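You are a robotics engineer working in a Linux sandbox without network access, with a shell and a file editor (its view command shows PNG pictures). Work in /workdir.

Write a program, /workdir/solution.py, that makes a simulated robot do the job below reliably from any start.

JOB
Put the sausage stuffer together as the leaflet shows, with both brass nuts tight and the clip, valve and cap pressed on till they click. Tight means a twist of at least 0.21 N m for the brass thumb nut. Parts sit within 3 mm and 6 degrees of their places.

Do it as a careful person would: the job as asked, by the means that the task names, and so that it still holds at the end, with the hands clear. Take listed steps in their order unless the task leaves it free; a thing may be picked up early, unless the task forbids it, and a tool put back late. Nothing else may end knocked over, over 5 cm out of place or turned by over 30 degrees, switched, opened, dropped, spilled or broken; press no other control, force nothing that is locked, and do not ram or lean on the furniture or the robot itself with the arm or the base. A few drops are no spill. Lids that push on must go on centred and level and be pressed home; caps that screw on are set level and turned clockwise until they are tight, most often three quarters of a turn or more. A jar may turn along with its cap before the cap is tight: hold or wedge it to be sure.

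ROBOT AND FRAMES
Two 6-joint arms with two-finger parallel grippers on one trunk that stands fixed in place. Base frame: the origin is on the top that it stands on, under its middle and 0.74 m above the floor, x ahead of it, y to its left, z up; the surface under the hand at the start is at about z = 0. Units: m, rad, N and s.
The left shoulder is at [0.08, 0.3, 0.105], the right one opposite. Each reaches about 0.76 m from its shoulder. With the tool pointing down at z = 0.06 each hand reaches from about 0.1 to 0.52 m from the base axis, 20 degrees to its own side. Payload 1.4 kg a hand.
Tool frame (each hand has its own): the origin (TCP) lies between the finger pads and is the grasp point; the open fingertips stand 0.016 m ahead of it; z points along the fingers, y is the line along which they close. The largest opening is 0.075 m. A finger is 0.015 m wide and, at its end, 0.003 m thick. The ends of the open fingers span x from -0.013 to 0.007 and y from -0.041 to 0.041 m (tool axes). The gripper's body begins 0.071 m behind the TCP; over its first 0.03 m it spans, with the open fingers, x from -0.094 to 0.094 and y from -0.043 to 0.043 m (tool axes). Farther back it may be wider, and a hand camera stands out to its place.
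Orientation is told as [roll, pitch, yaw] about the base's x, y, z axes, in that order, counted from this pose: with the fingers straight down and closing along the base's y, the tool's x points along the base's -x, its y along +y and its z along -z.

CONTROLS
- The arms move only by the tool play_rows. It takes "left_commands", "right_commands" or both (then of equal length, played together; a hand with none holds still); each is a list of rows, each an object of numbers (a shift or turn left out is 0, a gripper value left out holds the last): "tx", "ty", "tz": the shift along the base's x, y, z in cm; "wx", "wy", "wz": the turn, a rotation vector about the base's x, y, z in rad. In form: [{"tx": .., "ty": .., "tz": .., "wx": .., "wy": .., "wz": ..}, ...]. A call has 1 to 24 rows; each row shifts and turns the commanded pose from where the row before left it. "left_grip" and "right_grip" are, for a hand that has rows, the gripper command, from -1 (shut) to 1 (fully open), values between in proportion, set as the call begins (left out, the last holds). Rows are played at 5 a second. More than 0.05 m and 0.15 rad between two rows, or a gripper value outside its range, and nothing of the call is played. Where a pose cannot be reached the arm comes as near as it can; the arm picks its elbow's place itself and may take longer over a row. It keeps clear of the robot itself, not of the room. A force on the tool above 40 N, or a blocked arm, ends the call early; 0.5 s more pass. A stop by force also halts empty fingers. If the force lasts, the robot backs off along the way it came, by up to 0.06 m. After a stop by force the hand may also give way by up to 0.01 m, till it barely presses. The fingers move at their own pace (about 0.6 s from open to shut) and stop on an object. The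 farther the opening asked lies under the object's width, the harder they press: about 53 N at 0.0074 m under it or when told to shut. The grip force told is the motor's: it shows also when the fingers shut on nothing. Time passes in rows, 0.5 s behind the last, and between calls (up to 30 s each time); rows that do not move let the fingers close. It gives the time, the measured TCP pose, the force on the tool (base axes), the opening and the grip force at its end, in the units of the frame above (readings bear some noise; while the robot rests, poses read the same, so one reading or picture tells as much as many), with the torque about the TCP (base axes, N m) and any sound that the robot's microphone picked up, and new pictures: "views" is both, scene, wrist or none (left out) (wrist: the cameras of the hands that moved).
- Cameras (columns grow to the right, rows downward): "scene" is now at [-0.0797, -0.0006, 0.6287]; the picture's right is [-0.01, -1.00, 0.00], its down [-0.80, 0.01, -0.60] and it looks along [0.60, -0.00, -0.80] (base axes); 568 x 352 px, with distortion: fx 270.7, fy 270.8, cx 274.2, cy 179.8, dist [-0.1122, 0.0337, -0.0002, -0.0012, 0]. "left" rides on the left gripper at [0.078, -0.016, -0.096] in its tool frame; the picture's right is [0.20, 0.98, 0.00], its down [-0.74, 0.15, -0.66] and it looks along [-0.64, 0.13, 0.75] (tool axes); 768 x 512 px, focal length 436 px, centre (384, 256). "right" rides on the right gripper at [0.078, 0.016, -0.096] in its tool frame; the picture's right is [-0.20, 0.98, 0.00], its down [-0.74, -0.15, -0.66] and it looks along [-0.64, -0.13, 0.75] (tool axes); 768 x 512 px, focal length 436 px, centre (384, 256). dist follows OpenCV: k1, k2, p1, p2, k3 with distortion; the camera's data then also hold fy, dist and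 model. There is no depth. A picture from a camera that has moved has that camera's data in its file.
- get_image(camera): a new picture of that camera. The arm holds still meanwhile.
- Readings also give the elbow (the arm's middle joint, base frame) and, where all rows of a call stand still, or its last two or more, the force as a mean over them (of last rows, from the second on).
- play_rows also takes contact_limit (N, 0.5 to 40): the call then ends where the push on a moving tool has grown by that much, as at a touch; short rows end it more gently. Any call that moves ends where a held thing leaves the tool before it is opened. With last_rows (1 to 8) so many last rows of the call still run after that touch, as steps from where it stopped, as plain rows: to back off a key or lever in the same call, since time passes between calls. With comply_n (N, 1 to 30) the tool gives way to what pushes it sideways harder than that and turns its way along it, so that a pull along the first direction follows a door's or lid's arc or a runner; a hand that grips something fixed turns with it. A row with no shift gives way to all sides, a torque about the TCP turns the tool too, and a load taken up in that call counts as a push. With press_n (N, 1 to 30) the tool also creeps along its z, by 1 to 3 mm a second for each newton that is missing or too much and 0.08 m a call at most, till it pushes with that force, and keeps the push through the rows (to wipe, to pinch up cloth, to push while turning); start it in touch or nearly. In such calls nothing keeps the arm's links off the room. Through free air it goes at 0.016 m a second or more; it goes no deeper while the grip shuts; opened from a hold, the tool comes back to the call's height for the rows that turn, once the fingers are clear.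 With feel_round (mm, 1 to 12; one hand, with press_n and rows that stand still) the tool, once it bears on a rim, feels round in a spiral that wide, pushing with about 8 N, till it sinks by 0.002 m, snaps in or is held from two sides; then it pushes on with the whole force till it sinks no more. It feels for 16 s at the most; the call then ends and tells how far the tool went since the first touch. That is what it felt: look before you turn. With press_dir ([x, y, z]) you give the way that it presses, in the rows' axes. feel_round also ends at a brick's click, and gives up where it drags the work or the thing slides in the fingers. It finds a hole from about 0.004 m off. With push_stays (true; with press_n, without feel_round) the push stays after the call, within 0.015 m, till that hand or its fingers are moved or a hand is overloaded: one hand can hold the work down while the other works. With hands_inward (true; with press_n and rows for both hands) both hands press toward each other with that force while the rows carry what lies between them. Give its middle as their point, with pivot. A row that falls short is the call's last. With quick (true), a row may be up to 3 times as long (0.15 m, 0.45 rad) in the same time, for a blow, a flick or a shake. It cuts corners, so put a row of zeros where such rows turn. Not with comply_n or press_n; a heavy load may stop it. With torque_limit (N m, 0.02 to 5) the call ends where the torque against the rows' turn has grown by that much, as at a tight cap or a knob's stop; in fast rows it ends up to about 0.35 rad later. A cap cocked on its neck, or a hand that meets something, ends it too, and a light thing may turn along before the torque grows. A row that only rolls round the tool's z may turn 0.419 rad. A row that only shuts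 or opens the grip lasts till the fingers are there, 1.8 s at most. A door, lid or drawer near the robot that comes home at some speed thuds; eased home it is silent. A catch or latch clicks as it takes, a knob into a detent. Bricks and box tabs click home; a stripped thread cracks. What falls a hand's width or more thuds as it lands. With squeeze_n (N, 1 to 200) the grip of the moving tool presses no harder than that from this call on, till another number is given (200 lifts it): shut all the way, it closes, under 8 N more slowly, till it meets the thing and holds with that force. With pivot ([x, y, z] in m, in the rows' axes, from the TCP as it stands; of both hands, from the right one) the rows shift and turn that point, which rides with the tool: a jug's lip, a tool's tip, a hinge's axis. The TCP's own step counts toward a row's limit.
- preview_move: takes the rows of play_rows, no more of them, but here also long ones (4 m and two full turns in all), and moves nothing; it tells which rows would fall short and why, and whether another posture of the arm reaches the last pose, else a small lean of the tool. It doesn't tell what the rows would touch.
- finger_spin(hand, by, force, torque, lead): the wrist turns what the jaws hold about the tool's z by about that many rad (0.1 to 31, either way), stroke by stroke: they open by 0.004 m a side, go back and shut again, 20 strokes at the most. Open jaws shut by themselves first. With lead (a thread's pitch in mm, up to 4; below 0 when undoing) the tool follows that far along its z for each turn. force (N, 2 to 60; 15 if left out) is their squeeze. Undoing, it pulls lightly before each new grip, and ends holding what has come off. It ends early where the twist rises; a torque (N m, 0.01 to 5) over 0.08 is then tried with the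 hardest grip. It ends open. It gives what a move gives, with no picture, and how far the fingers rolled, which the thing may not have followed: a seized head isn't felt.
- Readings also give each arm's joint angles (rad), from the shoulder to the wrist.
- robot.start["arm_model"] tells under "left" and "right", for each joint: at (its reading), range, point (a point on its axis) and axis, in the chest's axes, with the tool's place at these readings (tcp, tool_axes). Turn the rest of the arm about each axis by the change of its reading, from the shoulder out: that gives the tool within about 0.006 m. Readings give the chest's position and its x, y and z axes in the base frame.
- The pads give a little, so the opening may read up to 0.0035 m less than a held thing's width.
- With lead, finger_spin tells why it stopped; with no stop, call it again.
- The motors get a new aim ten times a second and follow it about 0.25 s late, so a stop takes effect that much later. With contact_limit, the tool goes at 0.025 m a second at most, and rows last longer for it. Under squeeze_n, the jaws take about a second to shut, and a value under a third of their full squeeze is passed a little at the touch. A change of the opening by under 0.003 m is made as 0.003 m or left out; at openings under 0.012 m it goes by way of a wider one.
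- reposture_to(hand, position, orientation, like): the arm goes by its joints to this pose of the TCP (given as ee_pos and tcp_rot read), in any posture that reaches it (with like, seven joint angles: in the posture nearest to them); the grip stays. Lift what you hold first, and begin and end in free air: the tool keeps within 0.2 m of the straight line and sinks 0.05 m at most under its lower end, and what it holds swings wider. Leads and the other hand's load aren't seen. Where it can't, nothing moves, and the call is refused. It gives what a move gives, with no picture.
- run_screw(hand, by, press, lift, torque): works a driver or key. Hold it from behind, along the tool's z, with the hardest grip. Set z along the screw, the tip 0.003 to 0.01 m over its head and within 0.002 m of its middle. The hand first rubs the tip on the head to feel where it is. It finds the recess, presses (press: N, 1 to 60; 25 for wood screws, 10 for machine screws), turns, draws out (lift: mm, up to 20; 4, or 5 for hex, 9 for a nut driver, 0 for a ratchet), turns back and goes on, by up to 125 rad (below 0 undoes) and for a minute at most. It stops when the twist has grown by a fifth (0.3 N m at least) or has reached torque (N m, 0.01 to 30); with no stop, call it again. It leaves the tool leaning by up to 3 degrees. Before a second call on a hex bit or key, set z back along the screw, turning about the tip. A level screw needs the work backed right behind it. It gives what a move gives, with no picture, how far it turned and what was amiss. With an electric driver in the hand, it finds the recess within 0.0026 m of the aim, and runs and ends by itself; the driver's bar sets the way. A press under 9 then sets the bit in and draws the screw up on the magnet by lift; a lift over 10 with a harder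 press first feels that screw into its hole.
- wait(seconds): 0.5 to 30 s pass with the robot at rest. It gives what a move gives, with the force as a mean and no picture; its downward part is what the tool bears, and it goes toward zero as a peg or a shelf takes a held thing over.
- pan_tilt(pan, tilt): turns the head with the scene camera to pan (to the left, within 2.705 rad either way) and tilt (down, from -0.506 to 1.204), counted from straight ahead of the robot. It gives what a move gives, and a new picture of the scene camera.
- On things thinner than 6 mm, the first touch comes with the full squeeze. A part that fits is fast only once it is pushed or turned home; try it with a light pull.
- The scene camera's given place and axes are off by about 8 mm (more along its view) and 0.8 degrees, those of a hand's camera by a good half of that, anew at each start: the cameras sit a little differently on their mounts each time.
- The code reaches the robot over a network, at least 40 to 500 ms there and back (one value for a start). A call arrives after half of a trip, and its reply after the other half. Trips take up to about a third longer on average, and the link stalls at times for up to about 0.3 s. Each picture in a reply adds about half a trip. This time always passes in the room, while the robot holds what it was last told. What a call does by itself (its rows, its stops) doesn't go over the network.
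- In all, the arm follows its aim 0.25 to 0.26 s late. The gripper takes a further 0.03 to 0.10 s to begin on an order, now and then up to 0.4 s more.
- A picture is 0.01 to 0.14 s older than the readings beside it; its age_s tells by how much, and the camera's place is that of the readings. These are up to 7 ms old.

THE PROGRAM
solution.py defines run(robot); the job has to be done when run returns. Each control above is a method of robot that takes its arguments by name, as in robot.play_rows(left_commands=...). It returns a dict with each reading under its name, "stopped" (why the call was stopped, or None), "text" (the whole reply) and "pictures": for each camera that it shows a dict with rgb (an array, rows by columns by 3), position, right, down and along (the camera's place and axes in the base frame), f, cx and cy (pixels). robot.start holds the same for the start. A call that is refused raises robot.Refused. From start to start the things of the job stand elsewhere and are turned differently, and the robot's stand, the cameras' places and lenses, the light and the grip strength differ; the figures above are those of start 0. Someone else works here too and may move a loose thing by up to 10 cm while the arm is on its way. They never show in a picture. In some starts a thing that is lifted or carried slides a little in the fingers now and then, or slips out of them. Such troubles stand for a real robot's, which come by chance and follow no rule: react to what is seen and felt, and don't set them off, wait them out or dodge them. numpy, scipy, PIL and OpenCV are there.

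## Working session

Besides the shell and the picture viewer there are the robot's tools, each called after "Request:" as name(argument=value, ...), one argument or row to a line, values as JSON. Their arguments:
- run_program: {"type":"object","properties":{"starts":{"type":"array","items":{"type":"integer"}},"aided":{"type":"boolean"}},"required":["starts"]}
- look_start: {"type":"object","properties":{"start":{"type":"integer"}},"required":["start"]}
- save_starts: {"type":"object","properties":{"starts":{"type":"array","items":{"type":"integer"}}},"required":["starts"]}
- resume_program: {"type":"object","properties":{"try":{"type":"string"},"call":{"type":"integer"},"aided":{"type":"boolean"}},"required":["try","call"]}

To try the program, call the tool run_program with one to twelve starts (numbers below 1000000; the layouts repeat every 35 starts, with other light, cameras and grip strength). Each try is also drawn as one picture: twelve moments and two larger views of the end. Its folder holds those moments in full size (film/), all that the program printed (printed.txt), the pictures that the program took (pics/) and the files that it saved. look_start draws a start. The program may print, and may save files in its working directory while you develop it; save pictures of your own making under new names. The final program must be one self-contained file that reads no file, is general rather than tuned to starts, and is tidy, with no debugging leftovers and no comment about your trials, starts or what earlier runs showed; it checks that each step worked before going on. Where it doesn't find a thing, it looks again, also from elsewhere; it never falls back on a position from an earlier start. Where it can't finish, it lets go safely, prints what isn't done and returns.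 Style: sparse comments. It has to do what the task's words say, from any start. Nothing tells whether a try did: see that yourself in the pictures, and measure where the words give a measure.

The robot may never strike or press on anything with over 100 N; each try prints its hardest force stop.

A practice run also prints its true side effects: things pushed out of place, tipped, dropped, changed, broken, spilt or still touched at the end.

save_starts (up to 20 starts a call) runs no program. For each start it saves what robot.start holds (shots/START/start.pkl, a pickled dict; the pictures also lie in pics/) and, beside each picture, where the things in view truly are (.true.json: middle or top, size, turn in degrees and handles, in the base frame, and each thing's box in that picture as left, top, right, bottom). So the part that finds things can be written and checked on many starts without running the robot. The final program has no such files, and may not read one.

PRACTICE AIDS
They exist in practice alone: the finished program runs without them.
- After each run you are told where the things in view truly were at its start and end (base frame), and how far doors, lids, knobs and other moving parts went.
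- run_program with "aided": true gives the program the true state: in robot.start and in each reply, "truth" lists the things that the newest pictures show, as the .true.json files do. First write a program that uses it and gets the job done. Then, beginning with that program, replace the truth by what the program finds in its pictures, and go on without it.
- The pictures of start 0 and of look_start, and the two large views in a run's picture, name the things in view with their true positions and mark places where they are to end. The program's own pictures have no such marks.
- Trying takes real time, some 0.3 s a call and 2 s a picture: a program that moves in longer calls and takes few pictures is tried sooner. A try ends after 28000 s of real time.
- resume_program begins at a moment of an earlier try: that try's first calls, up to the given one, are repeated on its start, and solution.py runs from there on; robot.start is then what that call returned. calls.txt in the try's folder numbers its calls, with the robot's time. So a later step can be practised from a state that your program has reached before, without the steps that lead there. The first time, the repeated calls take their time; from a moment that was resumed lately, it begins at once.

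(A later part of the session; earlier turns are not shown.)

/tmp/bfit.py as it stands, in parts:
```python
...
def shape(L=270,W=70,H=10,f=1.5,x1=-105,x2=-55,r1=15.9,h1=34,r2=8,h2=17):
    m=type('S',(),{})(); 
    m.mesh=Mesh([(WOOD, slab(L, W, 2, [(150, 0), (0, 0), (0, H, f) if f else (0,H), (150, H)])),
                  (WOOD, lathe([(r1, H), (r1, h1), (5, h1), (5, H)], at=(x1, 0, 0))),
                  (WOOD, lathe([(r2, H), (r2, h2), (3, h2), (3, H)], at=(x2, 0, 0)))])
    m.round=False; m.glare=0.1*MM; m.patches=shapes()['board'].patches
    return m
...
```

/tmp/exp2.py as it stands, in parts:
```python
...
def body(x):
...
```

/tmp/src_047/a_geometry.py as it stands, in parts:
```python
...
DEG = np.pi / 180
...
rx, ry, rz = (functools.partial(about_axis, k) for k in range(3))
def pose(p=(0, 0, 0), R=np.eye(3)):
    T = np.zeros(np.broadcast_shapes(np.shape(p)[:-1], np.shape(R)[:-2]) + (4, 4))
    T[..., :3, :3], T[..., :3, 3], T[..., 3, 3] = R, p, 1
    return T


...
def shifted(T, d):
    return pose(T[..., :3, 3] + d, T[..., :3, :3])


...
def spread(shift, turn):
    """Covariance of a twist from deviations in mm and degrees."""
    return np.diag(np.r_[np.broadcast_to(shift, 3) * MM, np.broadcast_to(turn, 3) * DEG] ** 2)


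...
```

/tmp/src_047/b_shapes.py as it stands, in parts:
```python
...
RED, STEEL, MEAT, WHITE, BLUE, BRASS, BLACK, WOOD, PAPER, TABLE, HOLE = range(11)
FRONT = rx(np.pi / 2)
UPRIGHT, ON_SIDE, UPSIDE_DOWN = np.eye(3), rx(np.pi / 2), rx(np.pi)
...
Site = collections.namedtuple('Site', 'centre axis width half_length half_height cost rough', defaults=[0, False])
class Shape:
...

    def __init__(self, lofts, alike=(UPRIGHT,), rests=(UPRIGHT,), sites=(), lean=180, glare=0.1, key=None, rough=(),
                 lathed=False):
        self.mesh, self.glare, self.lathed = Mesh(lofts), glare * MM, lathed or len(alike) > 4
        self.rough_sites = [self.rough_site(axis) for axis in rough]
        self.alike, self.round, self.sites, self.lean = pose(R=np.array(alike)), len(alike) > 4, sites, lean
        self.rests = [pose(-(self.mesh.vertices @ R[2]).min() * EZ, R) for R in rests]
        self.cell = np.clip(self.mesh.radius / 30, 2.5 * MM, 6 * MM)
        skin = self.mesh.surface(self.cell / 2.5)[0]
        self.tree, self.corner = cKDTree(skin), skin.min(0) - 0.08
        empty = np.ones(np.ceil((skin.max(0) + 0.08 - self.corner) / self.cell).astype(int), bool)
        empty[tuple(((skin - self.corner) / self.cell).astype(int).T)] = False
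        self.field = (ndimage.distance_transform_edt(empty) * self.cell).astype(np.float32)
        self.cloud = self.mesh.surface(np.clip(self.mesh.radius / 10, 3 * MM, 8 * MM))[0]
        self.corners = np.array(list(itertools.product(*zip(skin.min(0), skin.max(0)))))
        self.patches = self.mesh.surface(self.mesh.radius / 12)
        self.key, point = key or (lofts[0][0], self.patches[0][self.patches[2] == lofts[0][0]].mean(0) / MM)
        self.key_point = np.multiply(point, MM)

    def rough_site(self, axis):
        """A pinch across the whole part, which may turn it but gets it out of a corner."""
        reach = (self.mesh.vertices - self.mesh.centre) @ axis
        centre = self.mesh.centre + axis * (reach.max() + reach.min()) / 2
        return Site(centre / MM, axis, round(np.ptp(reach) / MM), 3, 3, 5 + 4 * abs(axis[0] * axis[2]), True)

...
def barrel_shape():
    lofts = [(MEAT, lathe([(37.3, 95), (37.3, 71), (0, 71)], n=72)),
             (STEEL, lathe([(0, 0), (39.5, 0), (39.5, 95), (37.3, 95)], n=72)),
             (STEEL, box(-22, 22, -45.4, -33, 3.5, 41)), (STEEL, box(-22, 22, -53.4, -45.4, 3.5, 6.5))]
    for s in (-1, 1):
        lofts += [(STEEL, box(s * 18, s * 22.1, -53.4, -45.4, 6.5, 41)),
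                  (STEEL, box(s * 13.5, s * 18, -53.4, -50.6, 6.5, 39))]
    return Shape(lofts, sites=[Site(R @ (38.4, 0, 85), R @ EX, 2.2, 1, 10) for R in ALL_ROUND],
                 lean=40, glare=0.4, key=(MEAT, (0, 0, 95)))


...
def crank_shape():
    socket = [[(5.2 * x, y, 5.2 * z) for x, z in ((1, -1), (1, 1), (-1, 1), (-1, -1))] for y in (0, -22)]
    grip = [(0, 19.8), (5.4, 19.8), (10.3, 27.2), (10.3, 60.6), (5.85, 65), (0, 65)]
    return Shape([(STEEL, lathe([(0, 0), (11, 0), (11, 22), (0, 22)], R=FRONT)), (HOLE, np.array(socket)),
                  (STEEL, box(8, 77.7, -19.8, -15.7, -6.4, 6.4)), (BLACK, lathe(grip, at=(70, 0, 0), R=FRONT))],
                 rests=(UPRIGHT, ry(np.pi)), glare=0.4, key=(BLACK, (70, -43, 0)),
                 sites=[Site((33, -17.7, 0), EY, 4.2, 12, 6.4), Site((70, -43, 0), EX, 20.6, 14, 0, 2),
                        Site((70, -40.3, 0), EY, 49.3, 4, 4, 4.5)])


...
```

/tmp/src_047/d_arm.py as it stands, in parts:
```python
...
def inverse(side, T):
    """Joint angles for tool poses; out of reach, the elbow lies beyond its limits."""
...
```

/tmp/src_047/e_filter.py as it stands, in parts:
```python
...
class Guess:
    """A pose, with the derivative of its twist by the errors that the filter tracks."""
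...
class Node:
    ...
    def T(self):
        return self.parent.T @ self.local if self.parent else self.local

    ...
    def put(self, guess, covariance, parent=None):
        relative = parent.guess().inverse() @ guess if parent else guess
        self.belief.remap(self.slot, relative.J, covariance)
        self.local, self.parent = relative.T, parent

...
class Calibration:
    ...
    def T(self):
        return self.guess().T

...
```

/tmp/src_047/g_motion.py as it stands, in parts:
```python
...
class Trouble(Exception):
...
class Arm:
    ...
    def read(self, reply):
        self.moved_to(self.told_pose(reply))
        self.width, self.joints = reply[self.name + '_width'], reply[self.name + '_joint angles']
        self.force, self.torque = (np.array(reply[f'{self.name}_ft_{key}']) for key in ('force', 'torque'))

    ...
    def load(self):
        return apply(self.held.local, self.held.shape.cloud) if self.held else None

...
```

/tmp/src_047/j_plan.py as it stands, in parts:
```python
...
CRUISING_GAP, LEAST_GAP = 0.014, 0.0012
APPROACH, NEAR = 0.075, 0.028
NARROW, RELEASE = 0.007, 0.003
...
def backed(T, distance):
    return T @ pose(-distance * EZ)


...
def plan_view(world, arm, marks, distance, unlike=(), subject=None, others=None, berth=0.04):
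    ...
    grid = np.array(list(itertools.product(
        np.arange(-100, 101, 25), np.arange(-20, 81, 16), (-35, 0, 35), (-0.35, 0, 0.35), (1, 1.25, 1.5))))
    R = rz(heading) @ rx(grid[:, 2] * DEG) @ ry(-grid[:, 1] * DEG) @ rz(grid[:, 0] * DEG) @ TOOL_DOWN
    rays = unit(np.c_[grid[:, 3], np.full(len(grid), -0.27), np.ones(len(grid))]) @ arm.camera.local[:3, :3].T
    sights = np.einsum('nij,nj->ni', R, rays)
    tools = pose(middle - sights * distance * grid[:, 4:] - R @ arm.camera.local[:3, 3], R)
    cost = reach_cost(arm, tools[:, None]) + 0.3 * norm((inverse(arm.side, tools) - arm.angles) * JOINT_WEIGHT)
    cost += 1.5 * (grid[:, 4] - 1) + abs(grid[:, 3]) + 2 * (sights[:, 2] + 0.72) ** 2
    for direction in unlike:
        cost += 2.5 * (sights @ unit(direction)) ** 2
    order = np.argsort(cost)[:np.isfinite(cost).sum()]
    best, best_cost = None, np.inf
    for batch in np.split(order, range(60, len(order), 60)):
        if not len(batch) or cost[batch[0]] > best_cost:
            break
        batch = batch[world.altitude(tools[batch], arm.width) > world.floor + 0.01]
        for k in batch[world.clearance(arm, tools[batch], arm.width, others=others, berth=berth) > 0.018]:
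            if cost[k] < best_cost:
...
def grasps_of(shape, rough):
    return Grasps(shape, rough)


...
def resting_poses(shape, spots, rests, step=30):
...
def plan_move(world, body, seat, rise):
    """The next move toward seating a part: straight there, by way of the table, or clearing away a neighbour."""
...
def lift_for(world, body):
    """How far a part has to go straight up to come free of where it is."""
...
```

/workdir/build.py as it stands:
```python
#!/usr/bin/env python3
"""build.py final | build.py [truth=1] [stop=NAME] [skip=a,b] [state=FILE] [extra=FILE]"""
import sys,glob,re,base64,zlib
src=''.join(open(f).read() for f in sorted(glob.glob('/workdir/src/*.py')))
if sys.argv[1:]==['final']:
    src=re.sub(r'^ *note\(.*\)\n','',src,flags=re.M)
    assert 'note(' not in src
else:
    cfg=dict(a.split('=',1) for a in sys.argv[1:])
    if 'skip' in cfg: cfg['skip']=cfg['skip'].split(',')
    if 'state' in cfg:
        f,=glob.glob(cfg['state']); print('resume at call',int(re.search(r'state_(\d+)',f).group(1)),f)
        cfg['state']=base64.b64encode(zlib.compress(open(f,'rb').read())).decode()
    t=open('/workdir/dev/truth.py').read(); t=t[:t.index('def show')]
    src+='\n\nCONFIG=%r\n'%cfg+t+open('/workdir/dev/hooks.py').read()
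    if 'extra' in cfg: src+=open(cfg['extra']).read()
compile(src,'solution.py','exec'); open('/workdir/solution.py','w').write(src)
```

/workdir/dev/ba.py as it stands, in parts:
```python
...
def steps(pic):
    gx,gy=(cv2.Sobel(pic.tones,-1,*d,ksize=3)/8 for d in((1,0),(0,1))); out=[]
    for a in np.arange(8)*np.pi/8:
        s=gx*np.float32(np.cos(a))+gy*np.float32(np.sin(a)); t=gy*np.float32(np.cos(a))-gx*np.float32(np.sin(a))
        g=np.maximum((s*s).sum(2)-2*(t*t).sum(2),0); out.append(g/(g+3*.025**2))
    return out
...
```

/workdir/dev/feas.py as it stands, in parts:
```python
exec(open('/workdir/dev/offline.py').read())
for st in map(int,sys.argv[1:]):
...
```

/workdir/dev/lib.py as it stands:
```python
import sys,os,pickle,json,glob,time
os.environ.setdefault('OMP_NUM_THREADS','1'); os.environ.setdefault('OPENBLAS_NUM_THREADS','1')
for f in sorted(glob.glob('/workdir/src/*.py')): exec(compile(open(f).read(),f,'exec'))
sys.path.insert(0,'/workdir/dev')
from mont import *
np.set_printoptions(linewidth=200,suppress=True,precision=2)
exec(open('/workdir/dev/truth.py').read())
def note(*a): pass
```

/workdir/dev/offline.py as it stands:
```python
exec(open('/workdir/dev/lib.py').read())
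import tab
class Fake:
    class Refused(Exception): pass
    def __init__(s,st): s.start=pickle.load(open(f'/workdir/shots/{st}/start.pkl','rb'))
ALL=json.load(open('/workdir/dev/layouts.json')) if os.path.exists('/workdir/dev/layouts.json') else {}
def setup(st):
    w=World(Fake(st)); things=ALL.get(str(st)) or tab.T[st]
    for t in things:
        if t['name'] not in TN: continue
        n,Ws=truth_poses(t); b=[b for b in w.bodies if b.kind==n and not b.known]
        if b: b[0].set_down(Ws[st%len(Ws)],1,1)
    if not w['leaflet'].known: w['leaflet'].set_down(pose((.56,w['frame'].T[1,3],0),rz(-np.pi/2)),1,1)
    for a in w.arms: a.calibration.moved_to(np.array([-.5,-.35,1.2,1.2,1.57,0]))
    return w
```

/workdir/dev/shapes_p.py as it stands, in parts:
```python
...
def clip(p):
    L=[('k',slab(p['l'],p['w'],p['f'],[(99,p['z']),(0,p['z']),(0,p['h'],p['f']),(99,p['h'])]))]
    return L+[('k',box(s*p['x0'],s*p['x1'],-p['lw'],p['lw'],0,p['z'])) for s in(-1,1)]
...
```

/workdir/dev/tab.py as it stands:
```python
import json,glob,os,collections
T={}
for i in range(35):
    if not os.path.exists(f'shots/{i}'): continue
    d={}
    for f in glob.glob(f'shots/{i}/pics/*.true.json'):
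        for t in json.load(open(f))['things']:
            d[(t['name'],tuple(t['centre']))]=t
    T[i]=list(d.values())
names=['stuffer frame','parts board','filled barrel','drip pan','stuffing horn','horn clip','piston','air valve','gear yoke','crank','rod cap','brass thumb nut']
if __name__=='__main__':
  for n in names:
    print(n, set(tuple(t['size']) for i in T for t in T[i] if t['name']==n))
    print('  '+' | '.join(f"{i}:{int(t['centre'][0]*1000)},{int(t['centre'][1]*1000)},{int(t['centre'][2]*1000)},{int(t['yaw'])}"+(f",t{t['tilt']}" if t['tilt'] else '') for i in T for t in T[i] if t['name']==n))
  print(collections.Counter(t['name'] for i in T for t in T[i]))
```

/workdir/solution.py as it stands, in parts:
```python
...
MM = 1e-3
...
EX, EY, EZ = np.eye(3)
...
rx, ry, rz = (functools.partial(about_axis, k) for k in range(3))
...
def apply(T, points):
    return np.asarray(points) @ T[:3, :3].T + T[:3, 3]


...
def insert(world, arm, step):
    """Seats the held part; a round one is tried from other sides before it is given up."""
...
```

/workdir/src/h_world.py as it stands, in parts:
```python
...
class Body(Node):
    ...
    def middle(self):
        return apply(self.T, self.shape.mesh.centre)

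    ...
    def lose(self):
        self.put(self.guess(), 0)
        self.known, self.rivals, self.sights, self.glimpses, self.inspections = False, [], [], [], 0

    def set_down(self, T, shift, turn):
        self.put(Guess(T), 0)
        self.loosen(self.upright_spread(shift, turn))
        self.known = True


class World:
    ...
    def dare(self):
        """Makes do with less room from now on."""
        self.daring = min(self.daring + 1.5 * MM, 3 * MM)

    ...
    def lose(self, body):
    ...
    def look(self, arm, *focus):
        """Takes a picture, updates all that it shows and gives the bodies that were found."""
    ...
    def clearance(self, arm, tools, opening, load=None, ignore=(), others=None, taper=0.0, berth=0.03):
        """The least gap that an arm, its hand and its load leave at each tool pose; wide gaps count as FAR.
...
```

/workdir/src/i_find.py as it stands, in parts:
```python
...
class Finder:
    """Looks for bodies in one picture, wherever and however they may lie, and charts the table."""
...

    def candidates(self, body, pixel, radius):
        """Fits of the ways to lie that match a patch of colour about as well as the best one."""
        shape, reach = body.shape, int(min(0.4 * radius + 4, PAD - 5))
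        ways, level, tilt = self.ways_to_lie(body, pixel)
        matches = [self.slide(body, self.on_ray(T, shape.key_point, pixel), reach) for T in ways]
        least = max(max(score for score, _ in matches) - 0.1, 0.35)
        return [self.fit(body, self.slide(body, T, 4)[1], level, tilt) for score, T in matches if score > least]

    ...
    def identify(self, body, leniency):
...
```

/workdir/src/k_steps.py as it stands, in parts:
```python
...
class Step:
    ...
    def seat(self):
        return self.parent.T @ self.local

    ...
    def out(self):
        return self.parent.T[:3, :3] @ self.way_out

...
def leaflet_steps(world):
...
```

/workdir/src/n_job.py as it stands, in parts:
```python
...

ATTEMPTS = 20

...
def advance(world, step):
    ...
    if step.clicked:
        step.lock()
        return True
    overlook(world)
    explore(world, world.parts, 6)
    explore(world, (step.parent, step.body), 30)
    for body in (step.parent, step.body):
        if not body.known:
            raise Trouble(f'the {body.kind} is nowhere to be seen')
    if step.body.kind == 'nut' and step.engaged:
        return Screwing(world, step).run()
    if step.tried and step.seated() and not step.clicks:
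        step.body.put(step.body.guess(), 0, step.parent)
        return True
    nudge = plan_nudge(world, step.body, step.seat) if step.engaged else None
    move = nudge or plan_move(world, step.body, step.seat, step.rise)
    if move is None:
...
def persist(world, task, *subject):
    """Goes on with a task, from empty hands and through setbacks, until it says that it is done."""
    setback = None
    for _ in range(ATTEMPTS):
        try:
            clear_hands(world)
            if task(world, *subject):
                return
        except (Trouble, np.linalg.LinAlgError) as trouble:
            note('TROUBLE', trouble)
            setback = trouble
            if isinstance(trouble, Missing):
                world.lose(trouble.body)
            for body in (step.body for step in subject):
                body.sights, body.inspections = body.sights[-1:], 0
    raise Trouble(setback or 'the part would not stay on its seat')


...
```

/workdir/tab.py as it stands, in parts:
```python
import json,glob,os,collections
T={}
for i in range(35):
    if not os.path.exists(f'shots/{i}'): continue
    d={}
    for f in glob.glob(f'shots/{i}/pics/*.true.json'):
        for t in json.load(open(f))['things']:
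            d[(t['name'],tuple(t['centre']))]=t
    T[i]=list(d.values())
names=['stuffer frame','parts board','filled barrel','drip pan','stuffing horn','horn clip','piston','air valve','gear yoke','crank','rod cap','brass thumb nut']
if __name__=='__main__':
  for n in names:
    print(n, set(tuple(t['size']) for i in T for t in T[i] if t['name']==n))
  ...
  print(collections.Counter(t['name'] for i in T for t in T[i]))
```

```bash
cd /workdir; cat runs/049_start512/printed.txt | head -20; ls runs/049_start512 runs/049_start512/film; ls runs/049_start512/pics | tail -8; tail -5 runs/049_start512/calls.txt | cut -c1-200; cat /tmp/sheet.py; cat runs/049_start514/printed.txt | head; ls runs/049_start514/pics | grep -E '^(19[3-6])' | grep png | head -40
```

```text
Not done, as there is no way to take the barrel: barrel, horn, clip, piston, valve, yoke, first nut, second nut, rod, cap, crank
runs/049_start512:
calls.txt
film
film.png
pics
printed.txt
solution.py

runs/049_start512/film:
00_0s.png
01_106s.png
02_192s.png
03_396s.png
04_605s.png
05_900s.png
06_1116s.png
07_1466s.png
08_1773s.png
09_2137s.png
10_2356s.png
11_2582s.png
985_left.json
985_left.png
991_left.json
991_left.png
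997_left.json
997_left.png
998_scene.json
998_scene.png
1196 2573.4 s get_image
1197 2574.9 s preview_move
1198 2579.1 s play_rows
1199 2580.2 s reposture_to
1200 2582.2 s play_rows
import cv2,glob,os,sys,numpy as np
d=sys.argv[1]; want=sys.argv[2].split(',')
ims=[]
for w in want:
    f=glob.glob(d+'/pics/%s_*.png'%w)[0]
    im=cv2.resize(cv2.imread(f),(480,320)); cv2.putText(im,os.path.basename(f),(5,20),0,0.6,(0,255,255),2); ims.append(im)
while len(ims)%3: ims.append(0*ims[0])
cv2.imwrite('/tmp/m.png',np.vstack([np.hstack(ims[i:i+3]) for i in range(0,len(ims),3)]))
Not done, as there is no free path: crank
The hands could not be cleared, as there is no free path
1931_right.png
1932_scene.png
1939_right.png
1941_right.png
1947_right.png
1952_right.png
1954_scene.png
1959_right.png
1964_right.png
```

```bash
cd /workdir; python3 /tmp/sheet.py runs/049_start514 1939,1941,1947,1952,1959,1964; python3 - <<'E'
import cv2,numpy as np
a=cv2.imread('/workdir/runs/049_start512/pics/998_scene.png'); b=cv2.imread('/workdir/runs/049_start512/pics/000_scene.png')
cv2.imwrite('/tmp/s.png',np.vstack([cv2.resize(x,None,fx=1.8,fy=1.8) for x in (b,a)]))
E
cat > /tmp/t512.py <<'E'
exec(open('/workdir/dev/offline.py').read())
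w=setup(22); steps=leaflet_steps(w)
s=steps[0]; s.body.put(Guess(s.seat),spread(1,1),s.parent); s.body.known=s.body.fitted=True
s=steps[1]; b=s.body
print(b.T.round(3), w['leaflet'].T.round(3), w['frame'].T.round(3))
b.set_down(pose((0.654,0.56,0),rz(-156*DEG)),1,1)
for d in range(3):
    t=time.time(); m=plan_move(w,b,s.seat,s.rise); print(d, m and (m.hold.arm.name,m.stopover is None, np.degrees(np.arccos(-m.hold.tool[2,2]))), time.time()-t); w.dare()
E
python3 /tmp/t512.py
```

```text
[[-0.99  0.16  0.    0.57]
 [-0.16 -0.99  0.    0.56]
 [ 0.    0.    1.    0.  ]
 [ 0.    0.    0.    1.  ]] [[ 0.    1.    0.    0.56]
 [-1.    0.    0.    0.26]
 [ 0.    0.    1.    0.  ]
 [ 0.    0.    0.    1.  ]] [[-0.05  1.    0.    0.46]
 [-1.   -0.05  0.    0.26]
 [ 0.    0.    1.   -0.  ]
 [ 0.    0.    0.    1.  ]]
0 None 1.8695578575134277
1 None 0.35385704040527344
2 None 0.32563281059265137
```

View /tmp/m.png

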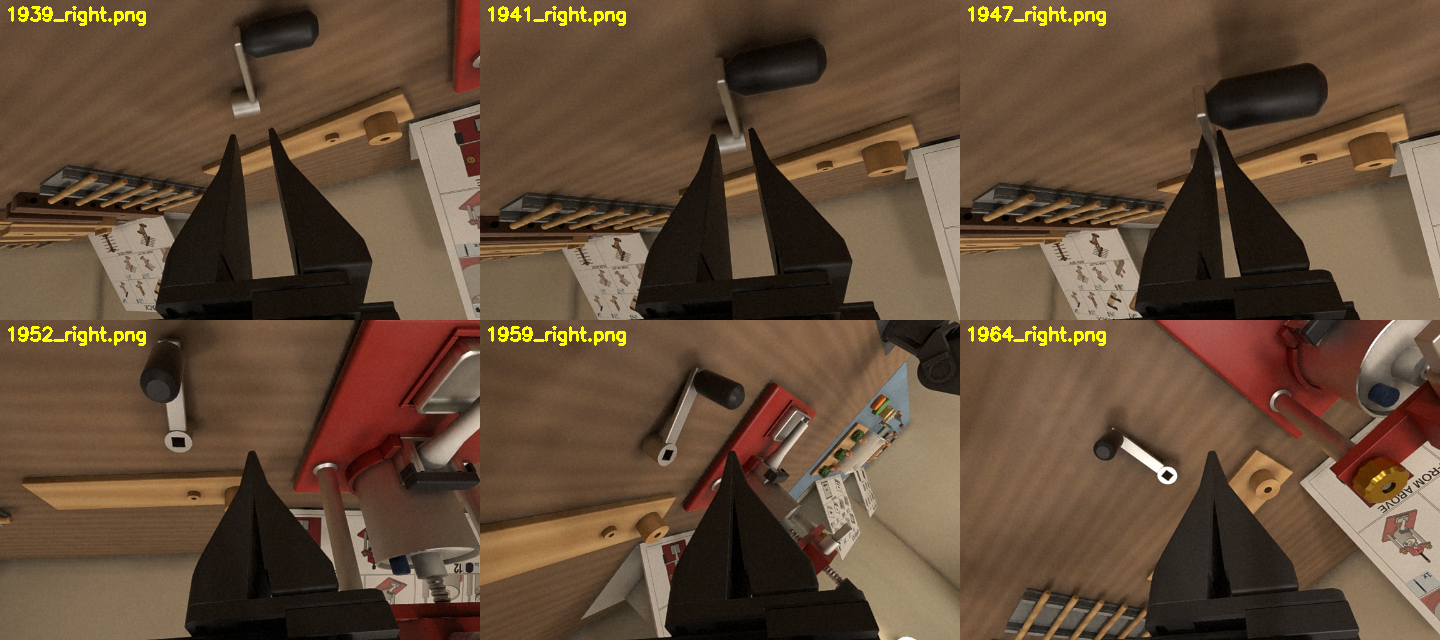

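View /tmp/s.png

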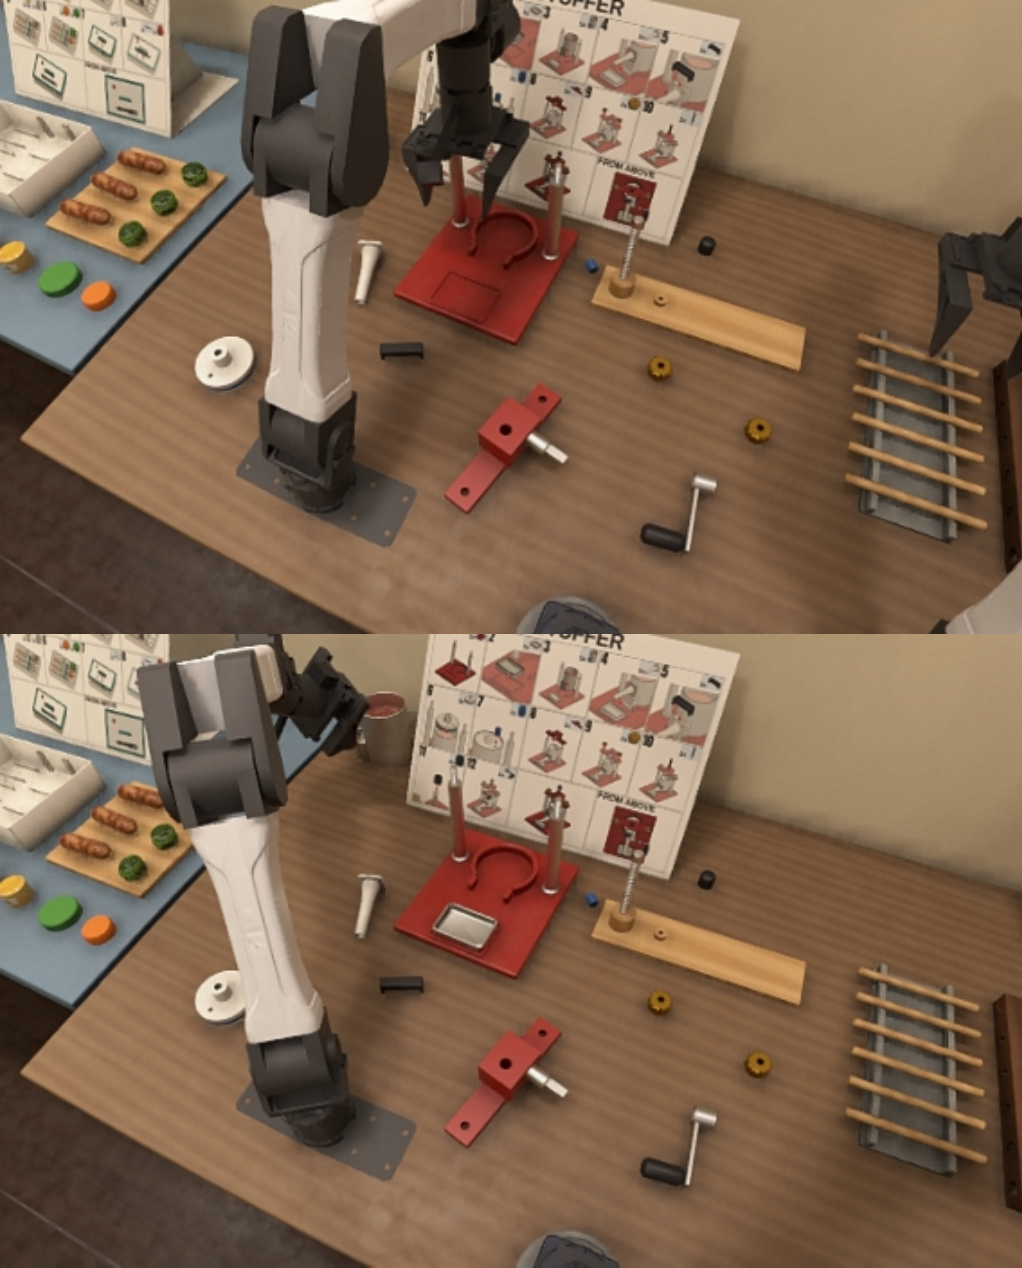

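```bash
cd /workdir; cat > /tmp/t512.py <<'E'
exec(open('/workdir/dev/offline.py').read())
w=setup(22); steps=leaflet_steps(w)
s=steps[0]; s.body.put(Guess(s.seat),spread(1,1),s.parent); s.body.known=s.body.fitted=True
s=steps[1]; b=s.body
b.set_down(pose((0.654,0.56,0),rz(-156*DEG)),1,1)
for lean in (40,60,80):
    b.shape.lean=lean; grasps_of.cache_clear(); g=grasps_of(b.shape,False); w.daring=0
    L=np.degrees(np.arccos(-g.poses[:,2,2])).round()
    print('lean',lean,len(g.poses),{int(l):int((L==l).sum()) for l in set(L)})
    arm=w.arms[0]; tools=b.T@g.poses
    room=arm.calibration.room(inverse(arm.side,np.stack([tools,shifted(tools,lift_for(w,b)),backed(tools,APPROACH)],1))).min(-1)
    print({int(l):round(room[L==l].max(),3) for l in set(L)})
    ok=room>0.045
    if ok.any():
        c=w.clearance(arm,tools[ok],0.016,ignore=[b]); print('clear',ok.sum(),c.max())
    for d in range(3):
        t=time.time(); m=plan_move(w,b,s.seat,s.rise); print(d, m and (m.hold.arm.name,m.stopover is None, np.degrees(np.arccos(-m.hold.tool[2,2]))), time.time()-t); w.dare()
        if m: break
E
python3 /tmp/t512.py; cat src/d_arm.py | sed -n 1,75p; grep -n "def room" -A8 src/*.py
```

```text
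# ---------------------------------------------------------------- the arms' geometry

LOW = np.array([-2.583, -1.536, 0.38, -1.536, 0.035, -2.059])
HIGH = np.array([3.019, 2.059, 3.054, 1.536, 3.107, 2.059])
STRETCH = np.array([0, 0, 0.1, 0, 0, 0])
LINKS = np.array([[0.02, 0, 0], [0, 0, 0.264], [-0.06, 0, 0.245], [0, 0, 0.0741], [0, 0, 0], [0.044, 0, 0.1662]])
FULL_OPENING = 0.075
# Cross-sections of a finger: z, back and front x, inner and outer offset from the pad (mm)
FINGER = np.array([(-59, -65.8, 8.9, 2.3, 24.6), (-13.8, -27.4, 8.1, 0, 6.4), (11.5, -9.7, 7.6, 0, 2.2),
                   (14, -3.1, 7.1, -0.5, 1.8)])
FINGER_BULK = np.array([(-59, -94, 8.9, 2.3, 24.6), (-50, -94, 8.7, 1.8, 21), (-44, -71, 8.6, 1.5, 18.6),
                        (-34, -51, 8.4, 1, 14.5), (-13.8, -28, 8.1, 0, 6.4), (10, -13, 7.5, 0, 3.2),
                        (16, -8, 7, 0, 3)])


def shoulder(side):
    return np.array([0.06, 0.3 * side, 0.105])


def chain(side, q):
    """The joints' points (the last is the TCP), their axes and the tool's pose."""
    turns = (rz(-side * q[..., 0]), ry(q[..., 1]), ry(q[..., 2]), ry(q[..., 3]),
             rx(-side * (q[..., 4] - np.pi / 2)), rz(-side * q[..., 5]))
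    R, points, axes = np.eye(3), [shoulder(side) + 0 * q[..., :1]], []
    for turn, link, axis in zip(turns, LINKS, (-side * EZ, EY, EY, EY, -side * EX, -side * EZ)):
        R = R @ turn
        axes.append(R @ axis)
        points.append(points[-1] + R @ link)
    return np.stack(points, -2), np.stack(axes, -2), pose(points[-1], R)


def forward(side, q):
    return chain(side, q)[2]


def inverse(side, T):
    """Joint angles for tool poses; out of reach, the elbow lies beyond its limits."""
    w = T[..., :3, 3] - T[..., :3, :3] @ LINKS[5] - shoulder(side)
    heading = np.arctan2(w[..., 1], w[..., 0])
    M = rz(-heading) @ T[..., :3, :3]
    pitch = np.arctan2(M[..., 0, 2], M[..., 2, 2]) % (2 * np.pi)
    u = norm(w[..., :2]) - LINKS[0, 0] - LINKS[3, 2] * np.sin(pitch)
    v = w[..., 2] - LINKS[3, 2] * np.cos(pitch)
    upper, fore = norm(LINKS[1:3])
    cosine = (u * u + v * v - upper ** 2 - fore ** 2) / (2 * upper * fore)
    bend = np.arccos(np.clip(cosine, -1, 1)) - np.sqrt(2 * np.maximum(cosine - 1, 0))
    lift = np.arctan2(u, v) - np.arctan2(fore * np.sin(bend), upper + fore * cosine)
    elbow = bend + np.arctan2(-LINKS[2, 0], LINKS[2, 2])
    return np.stack([-side * heading, lift, elbow, pitch - lift - elbow,
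                     np.pi / 2 + side * np.arcsin(np.clip(M[..., 1, 2], -1, 1)),
                     -side * np.arctan2(M[..., 1, 0], M[..., 1, 1])], -1)


def gravity_torques(points, axes):
    middles = (points[1:6] + points[2:7]) / 2
    moments = np.cross(middles[None] - points[:6, None], -9.81 * EZ) * np.array([1.47, 0.98, 0.47, 0.4, 0.6])[:, None]
    return (np.einsum('jkc,jc->jk', moments, axes) * np.triu(np.ones((6, 5)), -1)).sum(1)


def finger_lofts(opening, sections=FINGER):
    lofts = []
    for s in (-1, 1):
        pad = opening / MM / 2
        rings = [[(front, s * (pad + inner), z), (front, s * (pad + outer), z),
                  (back, s * (pad + 0.4 * inner + 0.6 * outer), z), (back, s * (pad + inner), z)][::s]
                 for z, back, front, inner, outer in sections]
        lofts.append((BLACK, np.array(rings + [[np.mean(rings[-1], 0)] * 4])))
    return lofts


HAND_BODY = [(BLACK, box(-70, 10, -62, 62, -77, -54)), (BLACK, box(-94, -15, -43, 43, -101, -71)),
             (BLACK, lathe([(0, -200), (32, -200), (32, -77), (0, -77)], at=(-44, 0, 0), n=12))]

src/e_filter.py:156:    def room(self, q):
src/e_filter.py-157-        """How far true joint angles are from the nearest limit."""
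src/e_filter.py-158-        q = q - self.values[self.OFFSET]
src/e_filter.py-159-        return np.minimum(q - LOW - STRETCH, HIGH - q).min(-1)/tmp/t512.py:8: RuntimeWarning: invalid value encountered in arccos
  L=np.degrees(np.arccos(-g.poses[:,2,2])).round()
Traceback (most recent call last):
  File "/tmp/t512.py", line 9, in <module>
    print('lean',lean,len(g.poses),{int(l):int((L==l).sum()) for l in set(L)})
                                    ~~~^^^
ValueError: cannot convert float NaN to integer
```

```bash
cd /workdir; sed -i 's/np.arccos(-g.poses\[:,2,2\])/np.arccos(np.clip(-g.poses[:,2,2],-1,1))/' /tmp/t512.py; python3 /tmp/t512.py
```

```text
lean 40 2624 {0: 480, 40: 240, 10: 816, 20: 656, 30: 432}
{0: np.float64(-1.75), 40: np.float64(-0.934), 10: np.float64(-1.439), 20: np.float64(-0.99), 30: np.float64(-1.321)}
0 None 0.45735645294189453
1 None 0.37937164306640625
2 None 0.35191822052001953
lean 60 2636 {0: 480, 40: 240, 10: 816, 50: 12, 20: 656, 30: 432}
{0: np.float64(-1.75), 40: np.float64(-0.934), 10: np.float64(-1.439), 50: np.float64(0.069), 20: np.float64(-0.99), 30: np.float64(-1.321)}
clear 1 0.0024164076298475263
0 None 0.6397249698638916
1 ('left', False, np.float64(50.0)) 0.9927394390106201
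lean 80 2636 {0: 480, 40: 240, 10: 816, 50: 12, 20: 656, 30: 432}
{0: np.float64(-1.75), 40: np.float64(-0.934), 10: np.float64(-1.439), 50: np.float64(0.069), 20: np.float64(-0.99), 30: np.float64(-1.321)}
clear 1 0.0024164076298475263
0 None 0.6415886878967285
1 ('left', False, np.float64(50.0)) 1.0695781707763672
```

```bash
cd /workdir; cp -r src /tmp/src_049; cp solution.py /tmp/solution_049.py
python3 - <<'E'
import sys; sys.path.insert(0,'dev'); from sub import *
sub('b_shapes.py',
"""lean=180, glare=0.1, key=None, rough=(),
                 lathed=False):""","""lean=180, glare=0.1, key=None, rough=(),
                 lathed=False, far_sites=()):""",
"self.rough_sites = [self.rough_site(axis) for axis in rough]","self.rough_sites = [*map(self.rough_site, rough), *far_sites]",
"""                 lean=40, glare=0.4, key=(MEAT, (0, 0, 95)))""",
"""                 far_sites=[Site(R @ (38.4, 0, z), R @ EX, 2.2, 1, 95 - z, z - 82)
                            for R in rz(np.arange(0, 360, 7.5) * DEG) for z in (88, 90)],
                 lean=70, glare=0.4, key=(MEAT, (0, 0, 95)))""",
"rests=(UPRIGHT, ry(np.pi)), glare=0.4,","rests=(UPRIGHT, ry(np.pi), ry(13.2 * DEG) @ FRONT.T), glare=0.4,")
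E
cat > /tmp/t512.py <<'E'
exec(open('/workdir/dev/offline.py').read())
w=setup(22); steps=leaflet_steps(w)
s=steps[0]; s.body.put(Guess(s.seat),spread(1,1),s.parent); s.body.known=s.body.fitted=True
s=steps[1]; b=s.body
t=time.time(); g=grasps_of(b.shape,True); print(time.time()-t)
L=np.degrees(np.arccos(np.clip(-g.poses[:,2,2],-1,1))).round()
tips=apply(g.poses[:,None],np.array([(0.007,0,0.0155),(-0.008,0,0.0155)])) if 0 else np.stack([g.poses[:,:3,3]+g.poses[:,:3,0]*x+g.poses[:,:3,2]*0.0155 for x in (0.007,-0.008)],1)
depth=(0.095-tips[...,2].min(1))/MM
print(len(g.poses),{int(l):(int((L==l).sum()),round(float(depth[L==l].max()),1)) for l in sorted(set(L))})
for xy in [(0.566,0.562),(0.62,0.56),(0.654,0.56),(0.66,0.57),(0.64,0.63),(0.6,0.65),(0.675,0.57)]:
    b.set_down(pose((*xy,0),rz(-156*DEG)),1,1); w.daring=0
    for d in range(3):
        t=time.time(); m=plan_move(w,b,s.seat,s.rise); print(xy,d, m and (m.hold.arm.name,m.stopover is None, round(np.degrees(np.arccos(-m.hold.tool[2,2]))), m.hold.site.centre[2], m.hold.tool[2,3].round(3)), round(time.time()-t,1)); w.dare()
        if m: break
E
cat dev/lib.py | head -20; ./build.py >/dev/null; python3 /tmp/t512.py; ./build.py final
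```

```text
import sys,os,pickle,json,glob,time
os.environ.setdefault('OMP_NUM_THREADS','1'); os.environ.setdefault('OPENBLAS_NUM_THREADS','1')
for f in sorted(glob.glob('/workdir/src/*.py')): exec(compile(open(f).read(),f,'exec'))
sys.path.insert(0,'/workdir/dev')
from mont import *
np.set_printoptions(linewidth=200,suppress=True,precision=2)
exec(open('/workdir/dev/truth.py').read())
def note(*a): pass
3.6850051879882812
6692 {0: (960, 13.5), 10: (1824, 15.5), 20: (1440, 17.2), 30: (1152, 18.6), 40: (768, 17.1), 50: (404, 15.3), 60: (144, 11.7)}
(0.566, 0.562) 0 ('left', False, 40, np.float64(85.0), np.float64(0.091)) 4.5
(0.62, 0.56) 0 ('left', False, 50, np.float64(85.0), np.float64(0.095)) 2.1
(0.654, 0.56) 0 ('left', False, 50, np.float64(88.0), np.float64(0.098)) 3.8
(0.66, 0.57) 0 ('left', False, 60, np.float64(90.0), np.float64(0.097)) 3.8
(0.64, 0.63) 0 ('left', False, 60, np.float64(90.0), np.float64(0.097)) 3.8
(0.6, 0.65) 0 ('left', False, 50, np.float64(88.0), np.float64(0.096)) 3.9
(0.675, 0.57) 0 ('left', False, 60, np.float64(90.0), np.float64(0.097)) 3.6
```

```bash
cd /workdir; python3 - <<'E'
import json,glob,numpy as np
for d in sorted(glob.glob('runs/04[679]_start*')):
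    xs=[]
    for f in glob.glob(d+'/pics/*t.json'):
        j=json.load(open(f)); xs.append(j['position'])
    xs=np.array(xs); k=np.argsort(xs[:,0])[:3]
    print(d[-12:],len(xs),(xs[:,0]<0.05).sum(),(xs[:,0]<0).sum(),xs[k].round(2).tolist())
E
grep -n "class Trouble" -B1 -A12 src/*.py; grep -n "def within_limits" -A8 src/*.py
```

```text
046_start455 290 0 0 [[0.09, 0.04, 0.11], [0.09, -0.01, 0.11], [0.09, -0.1, 0.14]]
046_start457 326 5 2 [[-0.01, 0.11, 0.08], [-0.01, 0.5, 0.27], [0.01, 0.15, 0.24]]
046_start458 365 0 0 [[0.06, 0.02, 0.11], [0.07, 0.05, 0.07], [0.07, -0.16, 0.14]]
046_start461 348 4 0 [[0.02, -0.13, 0.26], [0.02, -0.17, 0.18], [0.03, 0.51, 0.27]]
046_start463 314 4 2 [[-0.03, -0.15, 0.27], [-0.02, 0.47, 0.26], [0.04, -0.14, 0.23]]
046_start466 302 1 0 [[0.04, -0.11, 0.28], [0.06, 0.14, 0.19], [0.06, 0.14, 0.19]]
046_start468 301 1 0 [[0.05, -0.14, 0.16], [0.05, -0.14, 0.15], [0.06, 0.08, 0.15]]
046_start469 403 1 1 [[-0.0, -0.15, 0.23], [0.09, -0.07, 0.35], [0.11, -0.18, 0.18]]
046_start470 314 0 0 [[0.06, -0.41, 0.14], [0.08, -0.07, 0.15], [0.1, 0.48, 0.19]]
046_start472 329 4 2 [[-0.01, 0.13, 0.08], [-0.0, -0.07, 0.11], [0.03, -0.07, 0.07]]
046_start473 293 0 0 [[0.1, -0.47, 0.12], [0.11, -0.17, 0.17], [0.11, -0.17, 0.17]]
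046_start474 308 1 0 [[0.02, -0.17, 0.21], [0.13, 0.4, 0.11], [0.13, 0.47, 0.17]]
047_start471 320 2 1 [[-0.02, 0.46, 0.24], [0.02, 0.44, 0.08], [0.06, 0.44, 0.05]]
047_start475 411 2 0 [[0.02, 0.07, 0.11], [0.03, 0.17, 0.2], [0.05, 0.08, 0.07]]
047_start476 299 4 1 [[-0.04, 0.11, 0.29], [0.03, -0.11, 0.11], [0.03, -0.48, 0.25]]
047_start479 427 5 0 [[0.0, 0.44, 0.1], [0.02, 0.44, 0.18], [0.03, 0.44, 0.14]]
047_start480 738 29 19 [[-0.08, -0.22, 0.24], [-0.07, -0.46, 0.26], [-0.07, 0.46, 0.21]]
047_start481 405 9 3 [[-0.09, -0.24, 0.24], [-0.04, 0.13, 0.27], [-0.01, 0.82, 0.16]]
047_start482 285 19 2 [[-0.02, -0.08, 0.26], [-0.01, -0.18, 0.16], [0.0, 0.09, 0.25]]
047_start484 324 5 3 [[-0.01, 0.16, 0.24], [-0.01, -0.13, 0.24], [-0.0, -0.15, 0.27]]
047_start486 354 1 1 [[-0.06, 0.43, 0.25], [0.08, -0.13, 0.16], [0.1, -0.19, 0.24]]
047_start487 320 0 0 [[0.06, -0.07, 0.13], [0.07, -0.07, 0.22], [0.08, -0.51, 0.13]]
047_start488 280 0 0 [[0.1, -0.02, 0.12], [0.11, -0.04, 0.08], [0.11, -0.05, 0.09]]
047_start489 378 0 0 [[0.06, 0.1, 0.24], [0.09, -0.1, 0.29], [0.1, -0.19, 0.2]]
049_start491 343 2 0 [[0.03, 0.07, 0.18], [0.04, 0.07, 0.14], [0.05, 0.08, 0.13]]
049_start494 334 0 0 [[0.08, 0.02, 0.2], [0.08, 0.02, 0.15], [0.08, 0.02, 0.15]]
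049_start495 283 2 1 [[-0.03, -0.16, 0.25], [0.05, -0.05, 0.15], [0.05, -0.05, 0.16]]
049_start497 350 0 0 [[0.1, 0.38, 0.19], [0.1, 0.38, 0.19], [0.1, 0.38, 0.19]]
049_start499 292 0 0 [[0.09, 0.08, 0.18], [0.09, 0.07, 0.15], [0.09, 0.07, 0.15]]
049_start500 287 0 0 [[0.08, -0.47, 0.1], [0.09, 0.01, 0.38], [0.09, 0.01, 0.38]]
049_start502 298 0 0 [[0.12, -0.04, 0.18], [0.13, -0.04, 0.17], [0.14, 0.17, 0.33]]
049_start512 217 9 4 [[-0.04, -0.17, 0.26], [-0.04, 0.55, 0.28], [-0.03, 0.19, 0.25]]
049_start513 316 2 1 [[-0.01, -0.17, 0.08], [0.04, -0.15, 0.13], [0.07, -0.15, 0.09]]
049_start514 705 45 22 [[-0.18, -0.25, 0.08], [-0.16, 0.65, 0.14], [-0.16, 0.6, 0.13]]
049_start515 291 0 0 [[0.08, -0.08, 0.26], [0.12, -0.09, 0.23], [0.12, 0.05, 0.24]]
049_start520 421 8 2 [[-0.05, 0.52, 0.27], [-0.0, -0.09, 0.07], [0.0, 0.14, 0.26]]
src/g_motion.py-14-
src/g_motion.py:15:class Trouble(Exception):
src/g_motion.py-16-    pass
src/g_motion.py-17-
src/g_motion.py-18-
src/g_motion.py-19-class Missing(Trouble):
src/g_motion.py-20-    def __init__(self, body):
src/g_motion.py-21-        super().__init__(f'the {body.kind} is not where it was')
src/g_motion.py-22-        self.body = body
src/g_motion.py-23-
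src/g_motion.py-24-
src/g_motion.py-25-def within_limits(q):
src/g_motion.py-26-    if np.maximum(LOW - q, q - HIGH).max() > 0.12:
src/g_motion.py-27-        raise Trouble('a pose is out of reach')
src/g_motion.py:25:def within_limits(q):
src/g_motion.py-26-    if np.maximum(LOW - q, q - HIGH).max() > 0.12:
src/g_motion.py-27-        raise Trouble('a pose is out of reach')
src/g_motion.py-28-    return np.clip(q, LOW + 0.005, HIGH - 0.005)
src/g_motion.py-29-
src/g_motion.py-30-
src/g_motion.py-31-class Arm:
src/g_motion.py-32-    """Drives one soft arm so that its true tool, as calibrated, follows poses in the base frame."""
src/g_motion.py-33-
```

```bash
cd /workdir; python3 - <<'E'
import sys; sys.path.insert(0,'dev'); from sub import *
sub('j_plan.py',
"""    for direction in unlike:
        cost += 2.5""","""    cost[(tools @ arm.camera.local)[:, 0, 3] < REARMOST] = np.inf
    for direction in unlike:
        cost += 2.5""",
"APPROACH, NEAR = 0.075, 0.028","APPROACH, NEAR, REARMOST = 0.075, 0.028, -0.03")
sub('g_motion.py',
"""class Missing(Trouble):""","""class Unfound(Trouble):
    pass


class Missing(Trouble):""")
sub('n_job.py',
"ATTEMPTS = 20","ATTEMPTS, SEARCHES = 20, 4",
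"raise Trouble(f'the {body.kind} is nowhere to be seen')","raise Unfound(f'the {body.kind} is nowhere to be seen')",
"""    setback = None
""","""    setback, searches = None, 0
""",
"""            setback = trouble
""","""            setback, searches = trouble, searches + isinstance(trouble, Unfound)
            if searches == SEARCHES:
                break
""")
E
cat runs/049_start514/pics/1952_right.json; cat > /tmp/t514.py <<'E'
exec(open('/workdir/dev/offline.py').read())
from PIL import Image
def data(n):
    f=glob.glob('/workdir/runs/049_start514/pics/%s_*.png'%n)[0]
    j=json.load(open(f[:-4]+'.json')); j['rgb']=np.array(Image.open(f).convert('RGB')); return j
def note(*a):
    if a[0] in('candidate',): print('   cand',a[1].kind,a[2],round(a[3],2),round(a[4],2))
    elif a[0] in ('FOUND','rivals'): print('  ',*a)
for n in (1952,1959,1964):
    w=setup(24); steps=leaflet_steps(w)
    for s in steps[:-1]:
        s.body.put(Guess(s.seat),spread(1,1),s.parent); s.body.known=s.body.fitted=True
    c=w['crank']; c.lose(); arm=w.arms[1]; d=data(n)
    w.robot.get_image=lambda camera: dict(pictures={camera:d},text='')
    w.robot.Refused=Fake.Refused; arm.width=0.0
    w.look(arm); f=Finder(w,w.latest,arm.camera); f.identify(c,0); print(n,c.known,c.middle.round(3),c.T[2,:3].round(2))
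s=steps[-1]; b=c
for xy,yaw in [((0.284,-0.062),174),((0.3,-0.1),60),((0.3,-0.1),-90),((0.25,0),0)]:
  b.set_down(pose((*xy,0),rz(yaw*DEG))@b.shape.rests[2],1,1); w.daring=0
  for hop in range(3):
    t=time.time(); m=plan_move(w,b,s.seat,s.rise); print(yaw,b.middle.round(3), m and (m.hold.arm.name,m.stopover is None, m.hold.site.width, (b.T@m.hold.tool)[2,2].round(2), (s.seat@m.hold.tool)[2,2].round(2)), round(time.time()-t,1))
    if not m or m.stopover is None: break
    b.set_down(m.stopover[0],1,1)
E
python3 /tmp/t514.py
```

```text
{"position": [0.1525, -0.0035, 0.1611], "right": [0.0531, 0.9969, 0.0583], "down": [0.496, -0.077, 0.8649], "along": [0.8667, -0.0171, -0.4985], "f": 436.4, "cx": 384.0, "cy": 256.0, "age_s": 0.03}   cand crank <__main__.Sighting object at 0x7f0ffe5d7e30> 1.0 0.97
   cand crank <__main__.Sighting object at 0x7f0ffb0eaad0> 0.16 1.0
   cand crank <__main__.Sighting object at 0x7f0ffb0eadf0> 0.28 1.0
   cand crank <__main__.Sighting object at 0x7f0ffb0ebbb0> 0.15 0.99
   rivals crank  [] 0
   FOUND crank [284.5  -62.31  26.22] <__main__.Sighting object at 0x7f0ffe5d7e30> 0
1952 True [ 0.28 -0.06  0.03] [-0.23 -0.97  0.  ]
   cand crank <__main__.Sighting object at 0x7f0ffb0eb570> 1.0 0.94
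   cand crank <__main__.Sighting object at 0x7f0ffb0ebd90> 0.18 0.99
   rivals crank  [] 0
   FOUND crank [284.34 -62.23  26.26] <__main__.Sighting object at 0x7f0ffb0eb570> 0
1959 True [ 0.28 -0.06  0.03] [-0.23 -0.97  0.  ]
   cand crank <__main__.Sighting object at 0x7f0ffb0eb6b0> 0.25 0.89
   cand crank <__main__.Sighting object at 0x7f0ffb0ea710> 1.0 0.95
   cand crank <__main__.Sighting object at 0x7f0ffb0ea530> 0.08 0.97
   cand crank <__main__.Sighting object at 0x7f0ffb1300f0> 0.33 1.0
   rivals crank  [] 0
   FOUND crank [285.49 -61.95  26.23] <__main__.Sighting object at 0x7f0ffb0ea710> 0
1964 True [ 0.28 -0.06  0.03] [-0.23 -0.97 -0.  ]
174 [ 0.24 -0.06  0.03] ('right', True, 20.6, np.float64(-0.63), np.float64(-0.76)) 0.6
60 [ 0.32 -0.06  0.03] None 0.4
-90 [ 0.3  -0.14  0.03] ('right', True, 20.6, np.float64(-0.96), np.float64(-0.17)) 0.1
0 [ 0.29 -0.    0.03] None 0.3
```

```bash
cd /workdir; cat > /tmp/t514b.py <<'E'
exec(open('/workdir/dev/offline.py').read())
for lay in (24,3):
  w=setup(lay); steps=leaflet_steps(w)
  for s in steps[:-1]:
    s.body.put(Guess(s.seat),spread(1,1),s.parent); s.body.known=s.body.fitted=True
  s=steps[-1]; b=s.body; c0=b.middle*(1,1,0); print(lay,c0,w['frame'].middle,w['board'].middle)
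  for T in resting_poses(b.shape,np.array([c0,(0.284,-0.062,0)])[:1+(lay==24)],b.shape.rests[2:],45):
    b.set_down(T,1,1); w.daring=0; out=[]
    for hop in range(3):
      m=plan_move(w,b,s.seat,s.rise); out.append(m and (m.hold.arm.name,m.stopover is None, m.hold.site.width, tuple(m.hold.site.axis.tolist())))
      if not m or m.stopover is None: break
      m.body.set_down(m.stopover[0],1,1)
    print(round(np.degrees(np.arctan2(T[1,0],T[0,0]))),out)
E
python3 /tmp/t514b.py
```

```text
24 [ 0.23 -0.25  0.  ] [0.34 0.14 0.09] [0.   0.   0.02]
0 [('right', True, 20.6, (1.0, 0.0, 0.0))]
45 [('right', True, 20.6, (1.0, 0.0, 0.0))]
90 [('right', True, 20.6, (1.0, 0.0, 0.0))]
135 [None]
180 [None]
-135 [('right', True, 20.6, (1.0, 0.0, 0.0))]
-90 [('right', True, 20.6, (1.0, 0.0, 0.0))]
-45 [('right', True, 20.6, (1.0, 0.0, 0.0))]
0 [None]
45 [None]
90 [('right', True, 20.6, (1.0, 0.0, 0.0))]
135 [('right', True, 20.6, (1.0, 0.0, 0.0))]
180 [('right', True, 20.6, (1.0, 0.0, 0.0))]
-135 [('right', True, 20.6, (1.0, 0.0, 0.0))]
-90 [('right', True, 20.6, (1.0, 0.0, 0.0))]
-45 [None]
3 [ 0.32 -0.11  0.  ] [0.41 0.06 0.09] [ 0.43 -0.22  0.02]
0 [None]
45 [None]
90 [('left', True, 20.6, (1.0, 0.0, 0.0))]
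135 [('left', True, 20.6, (1.0, 0.0, 0.0))]
180 [('right', True, 20.6, (1.0, 0.0, 0.0))]
-135 [('right', True, 20.6, (1.0, 0.0, 0.0))]
-90 [('right', True, 20.6, (1.0, 0.0, 0.0))]
-45 [None]
```

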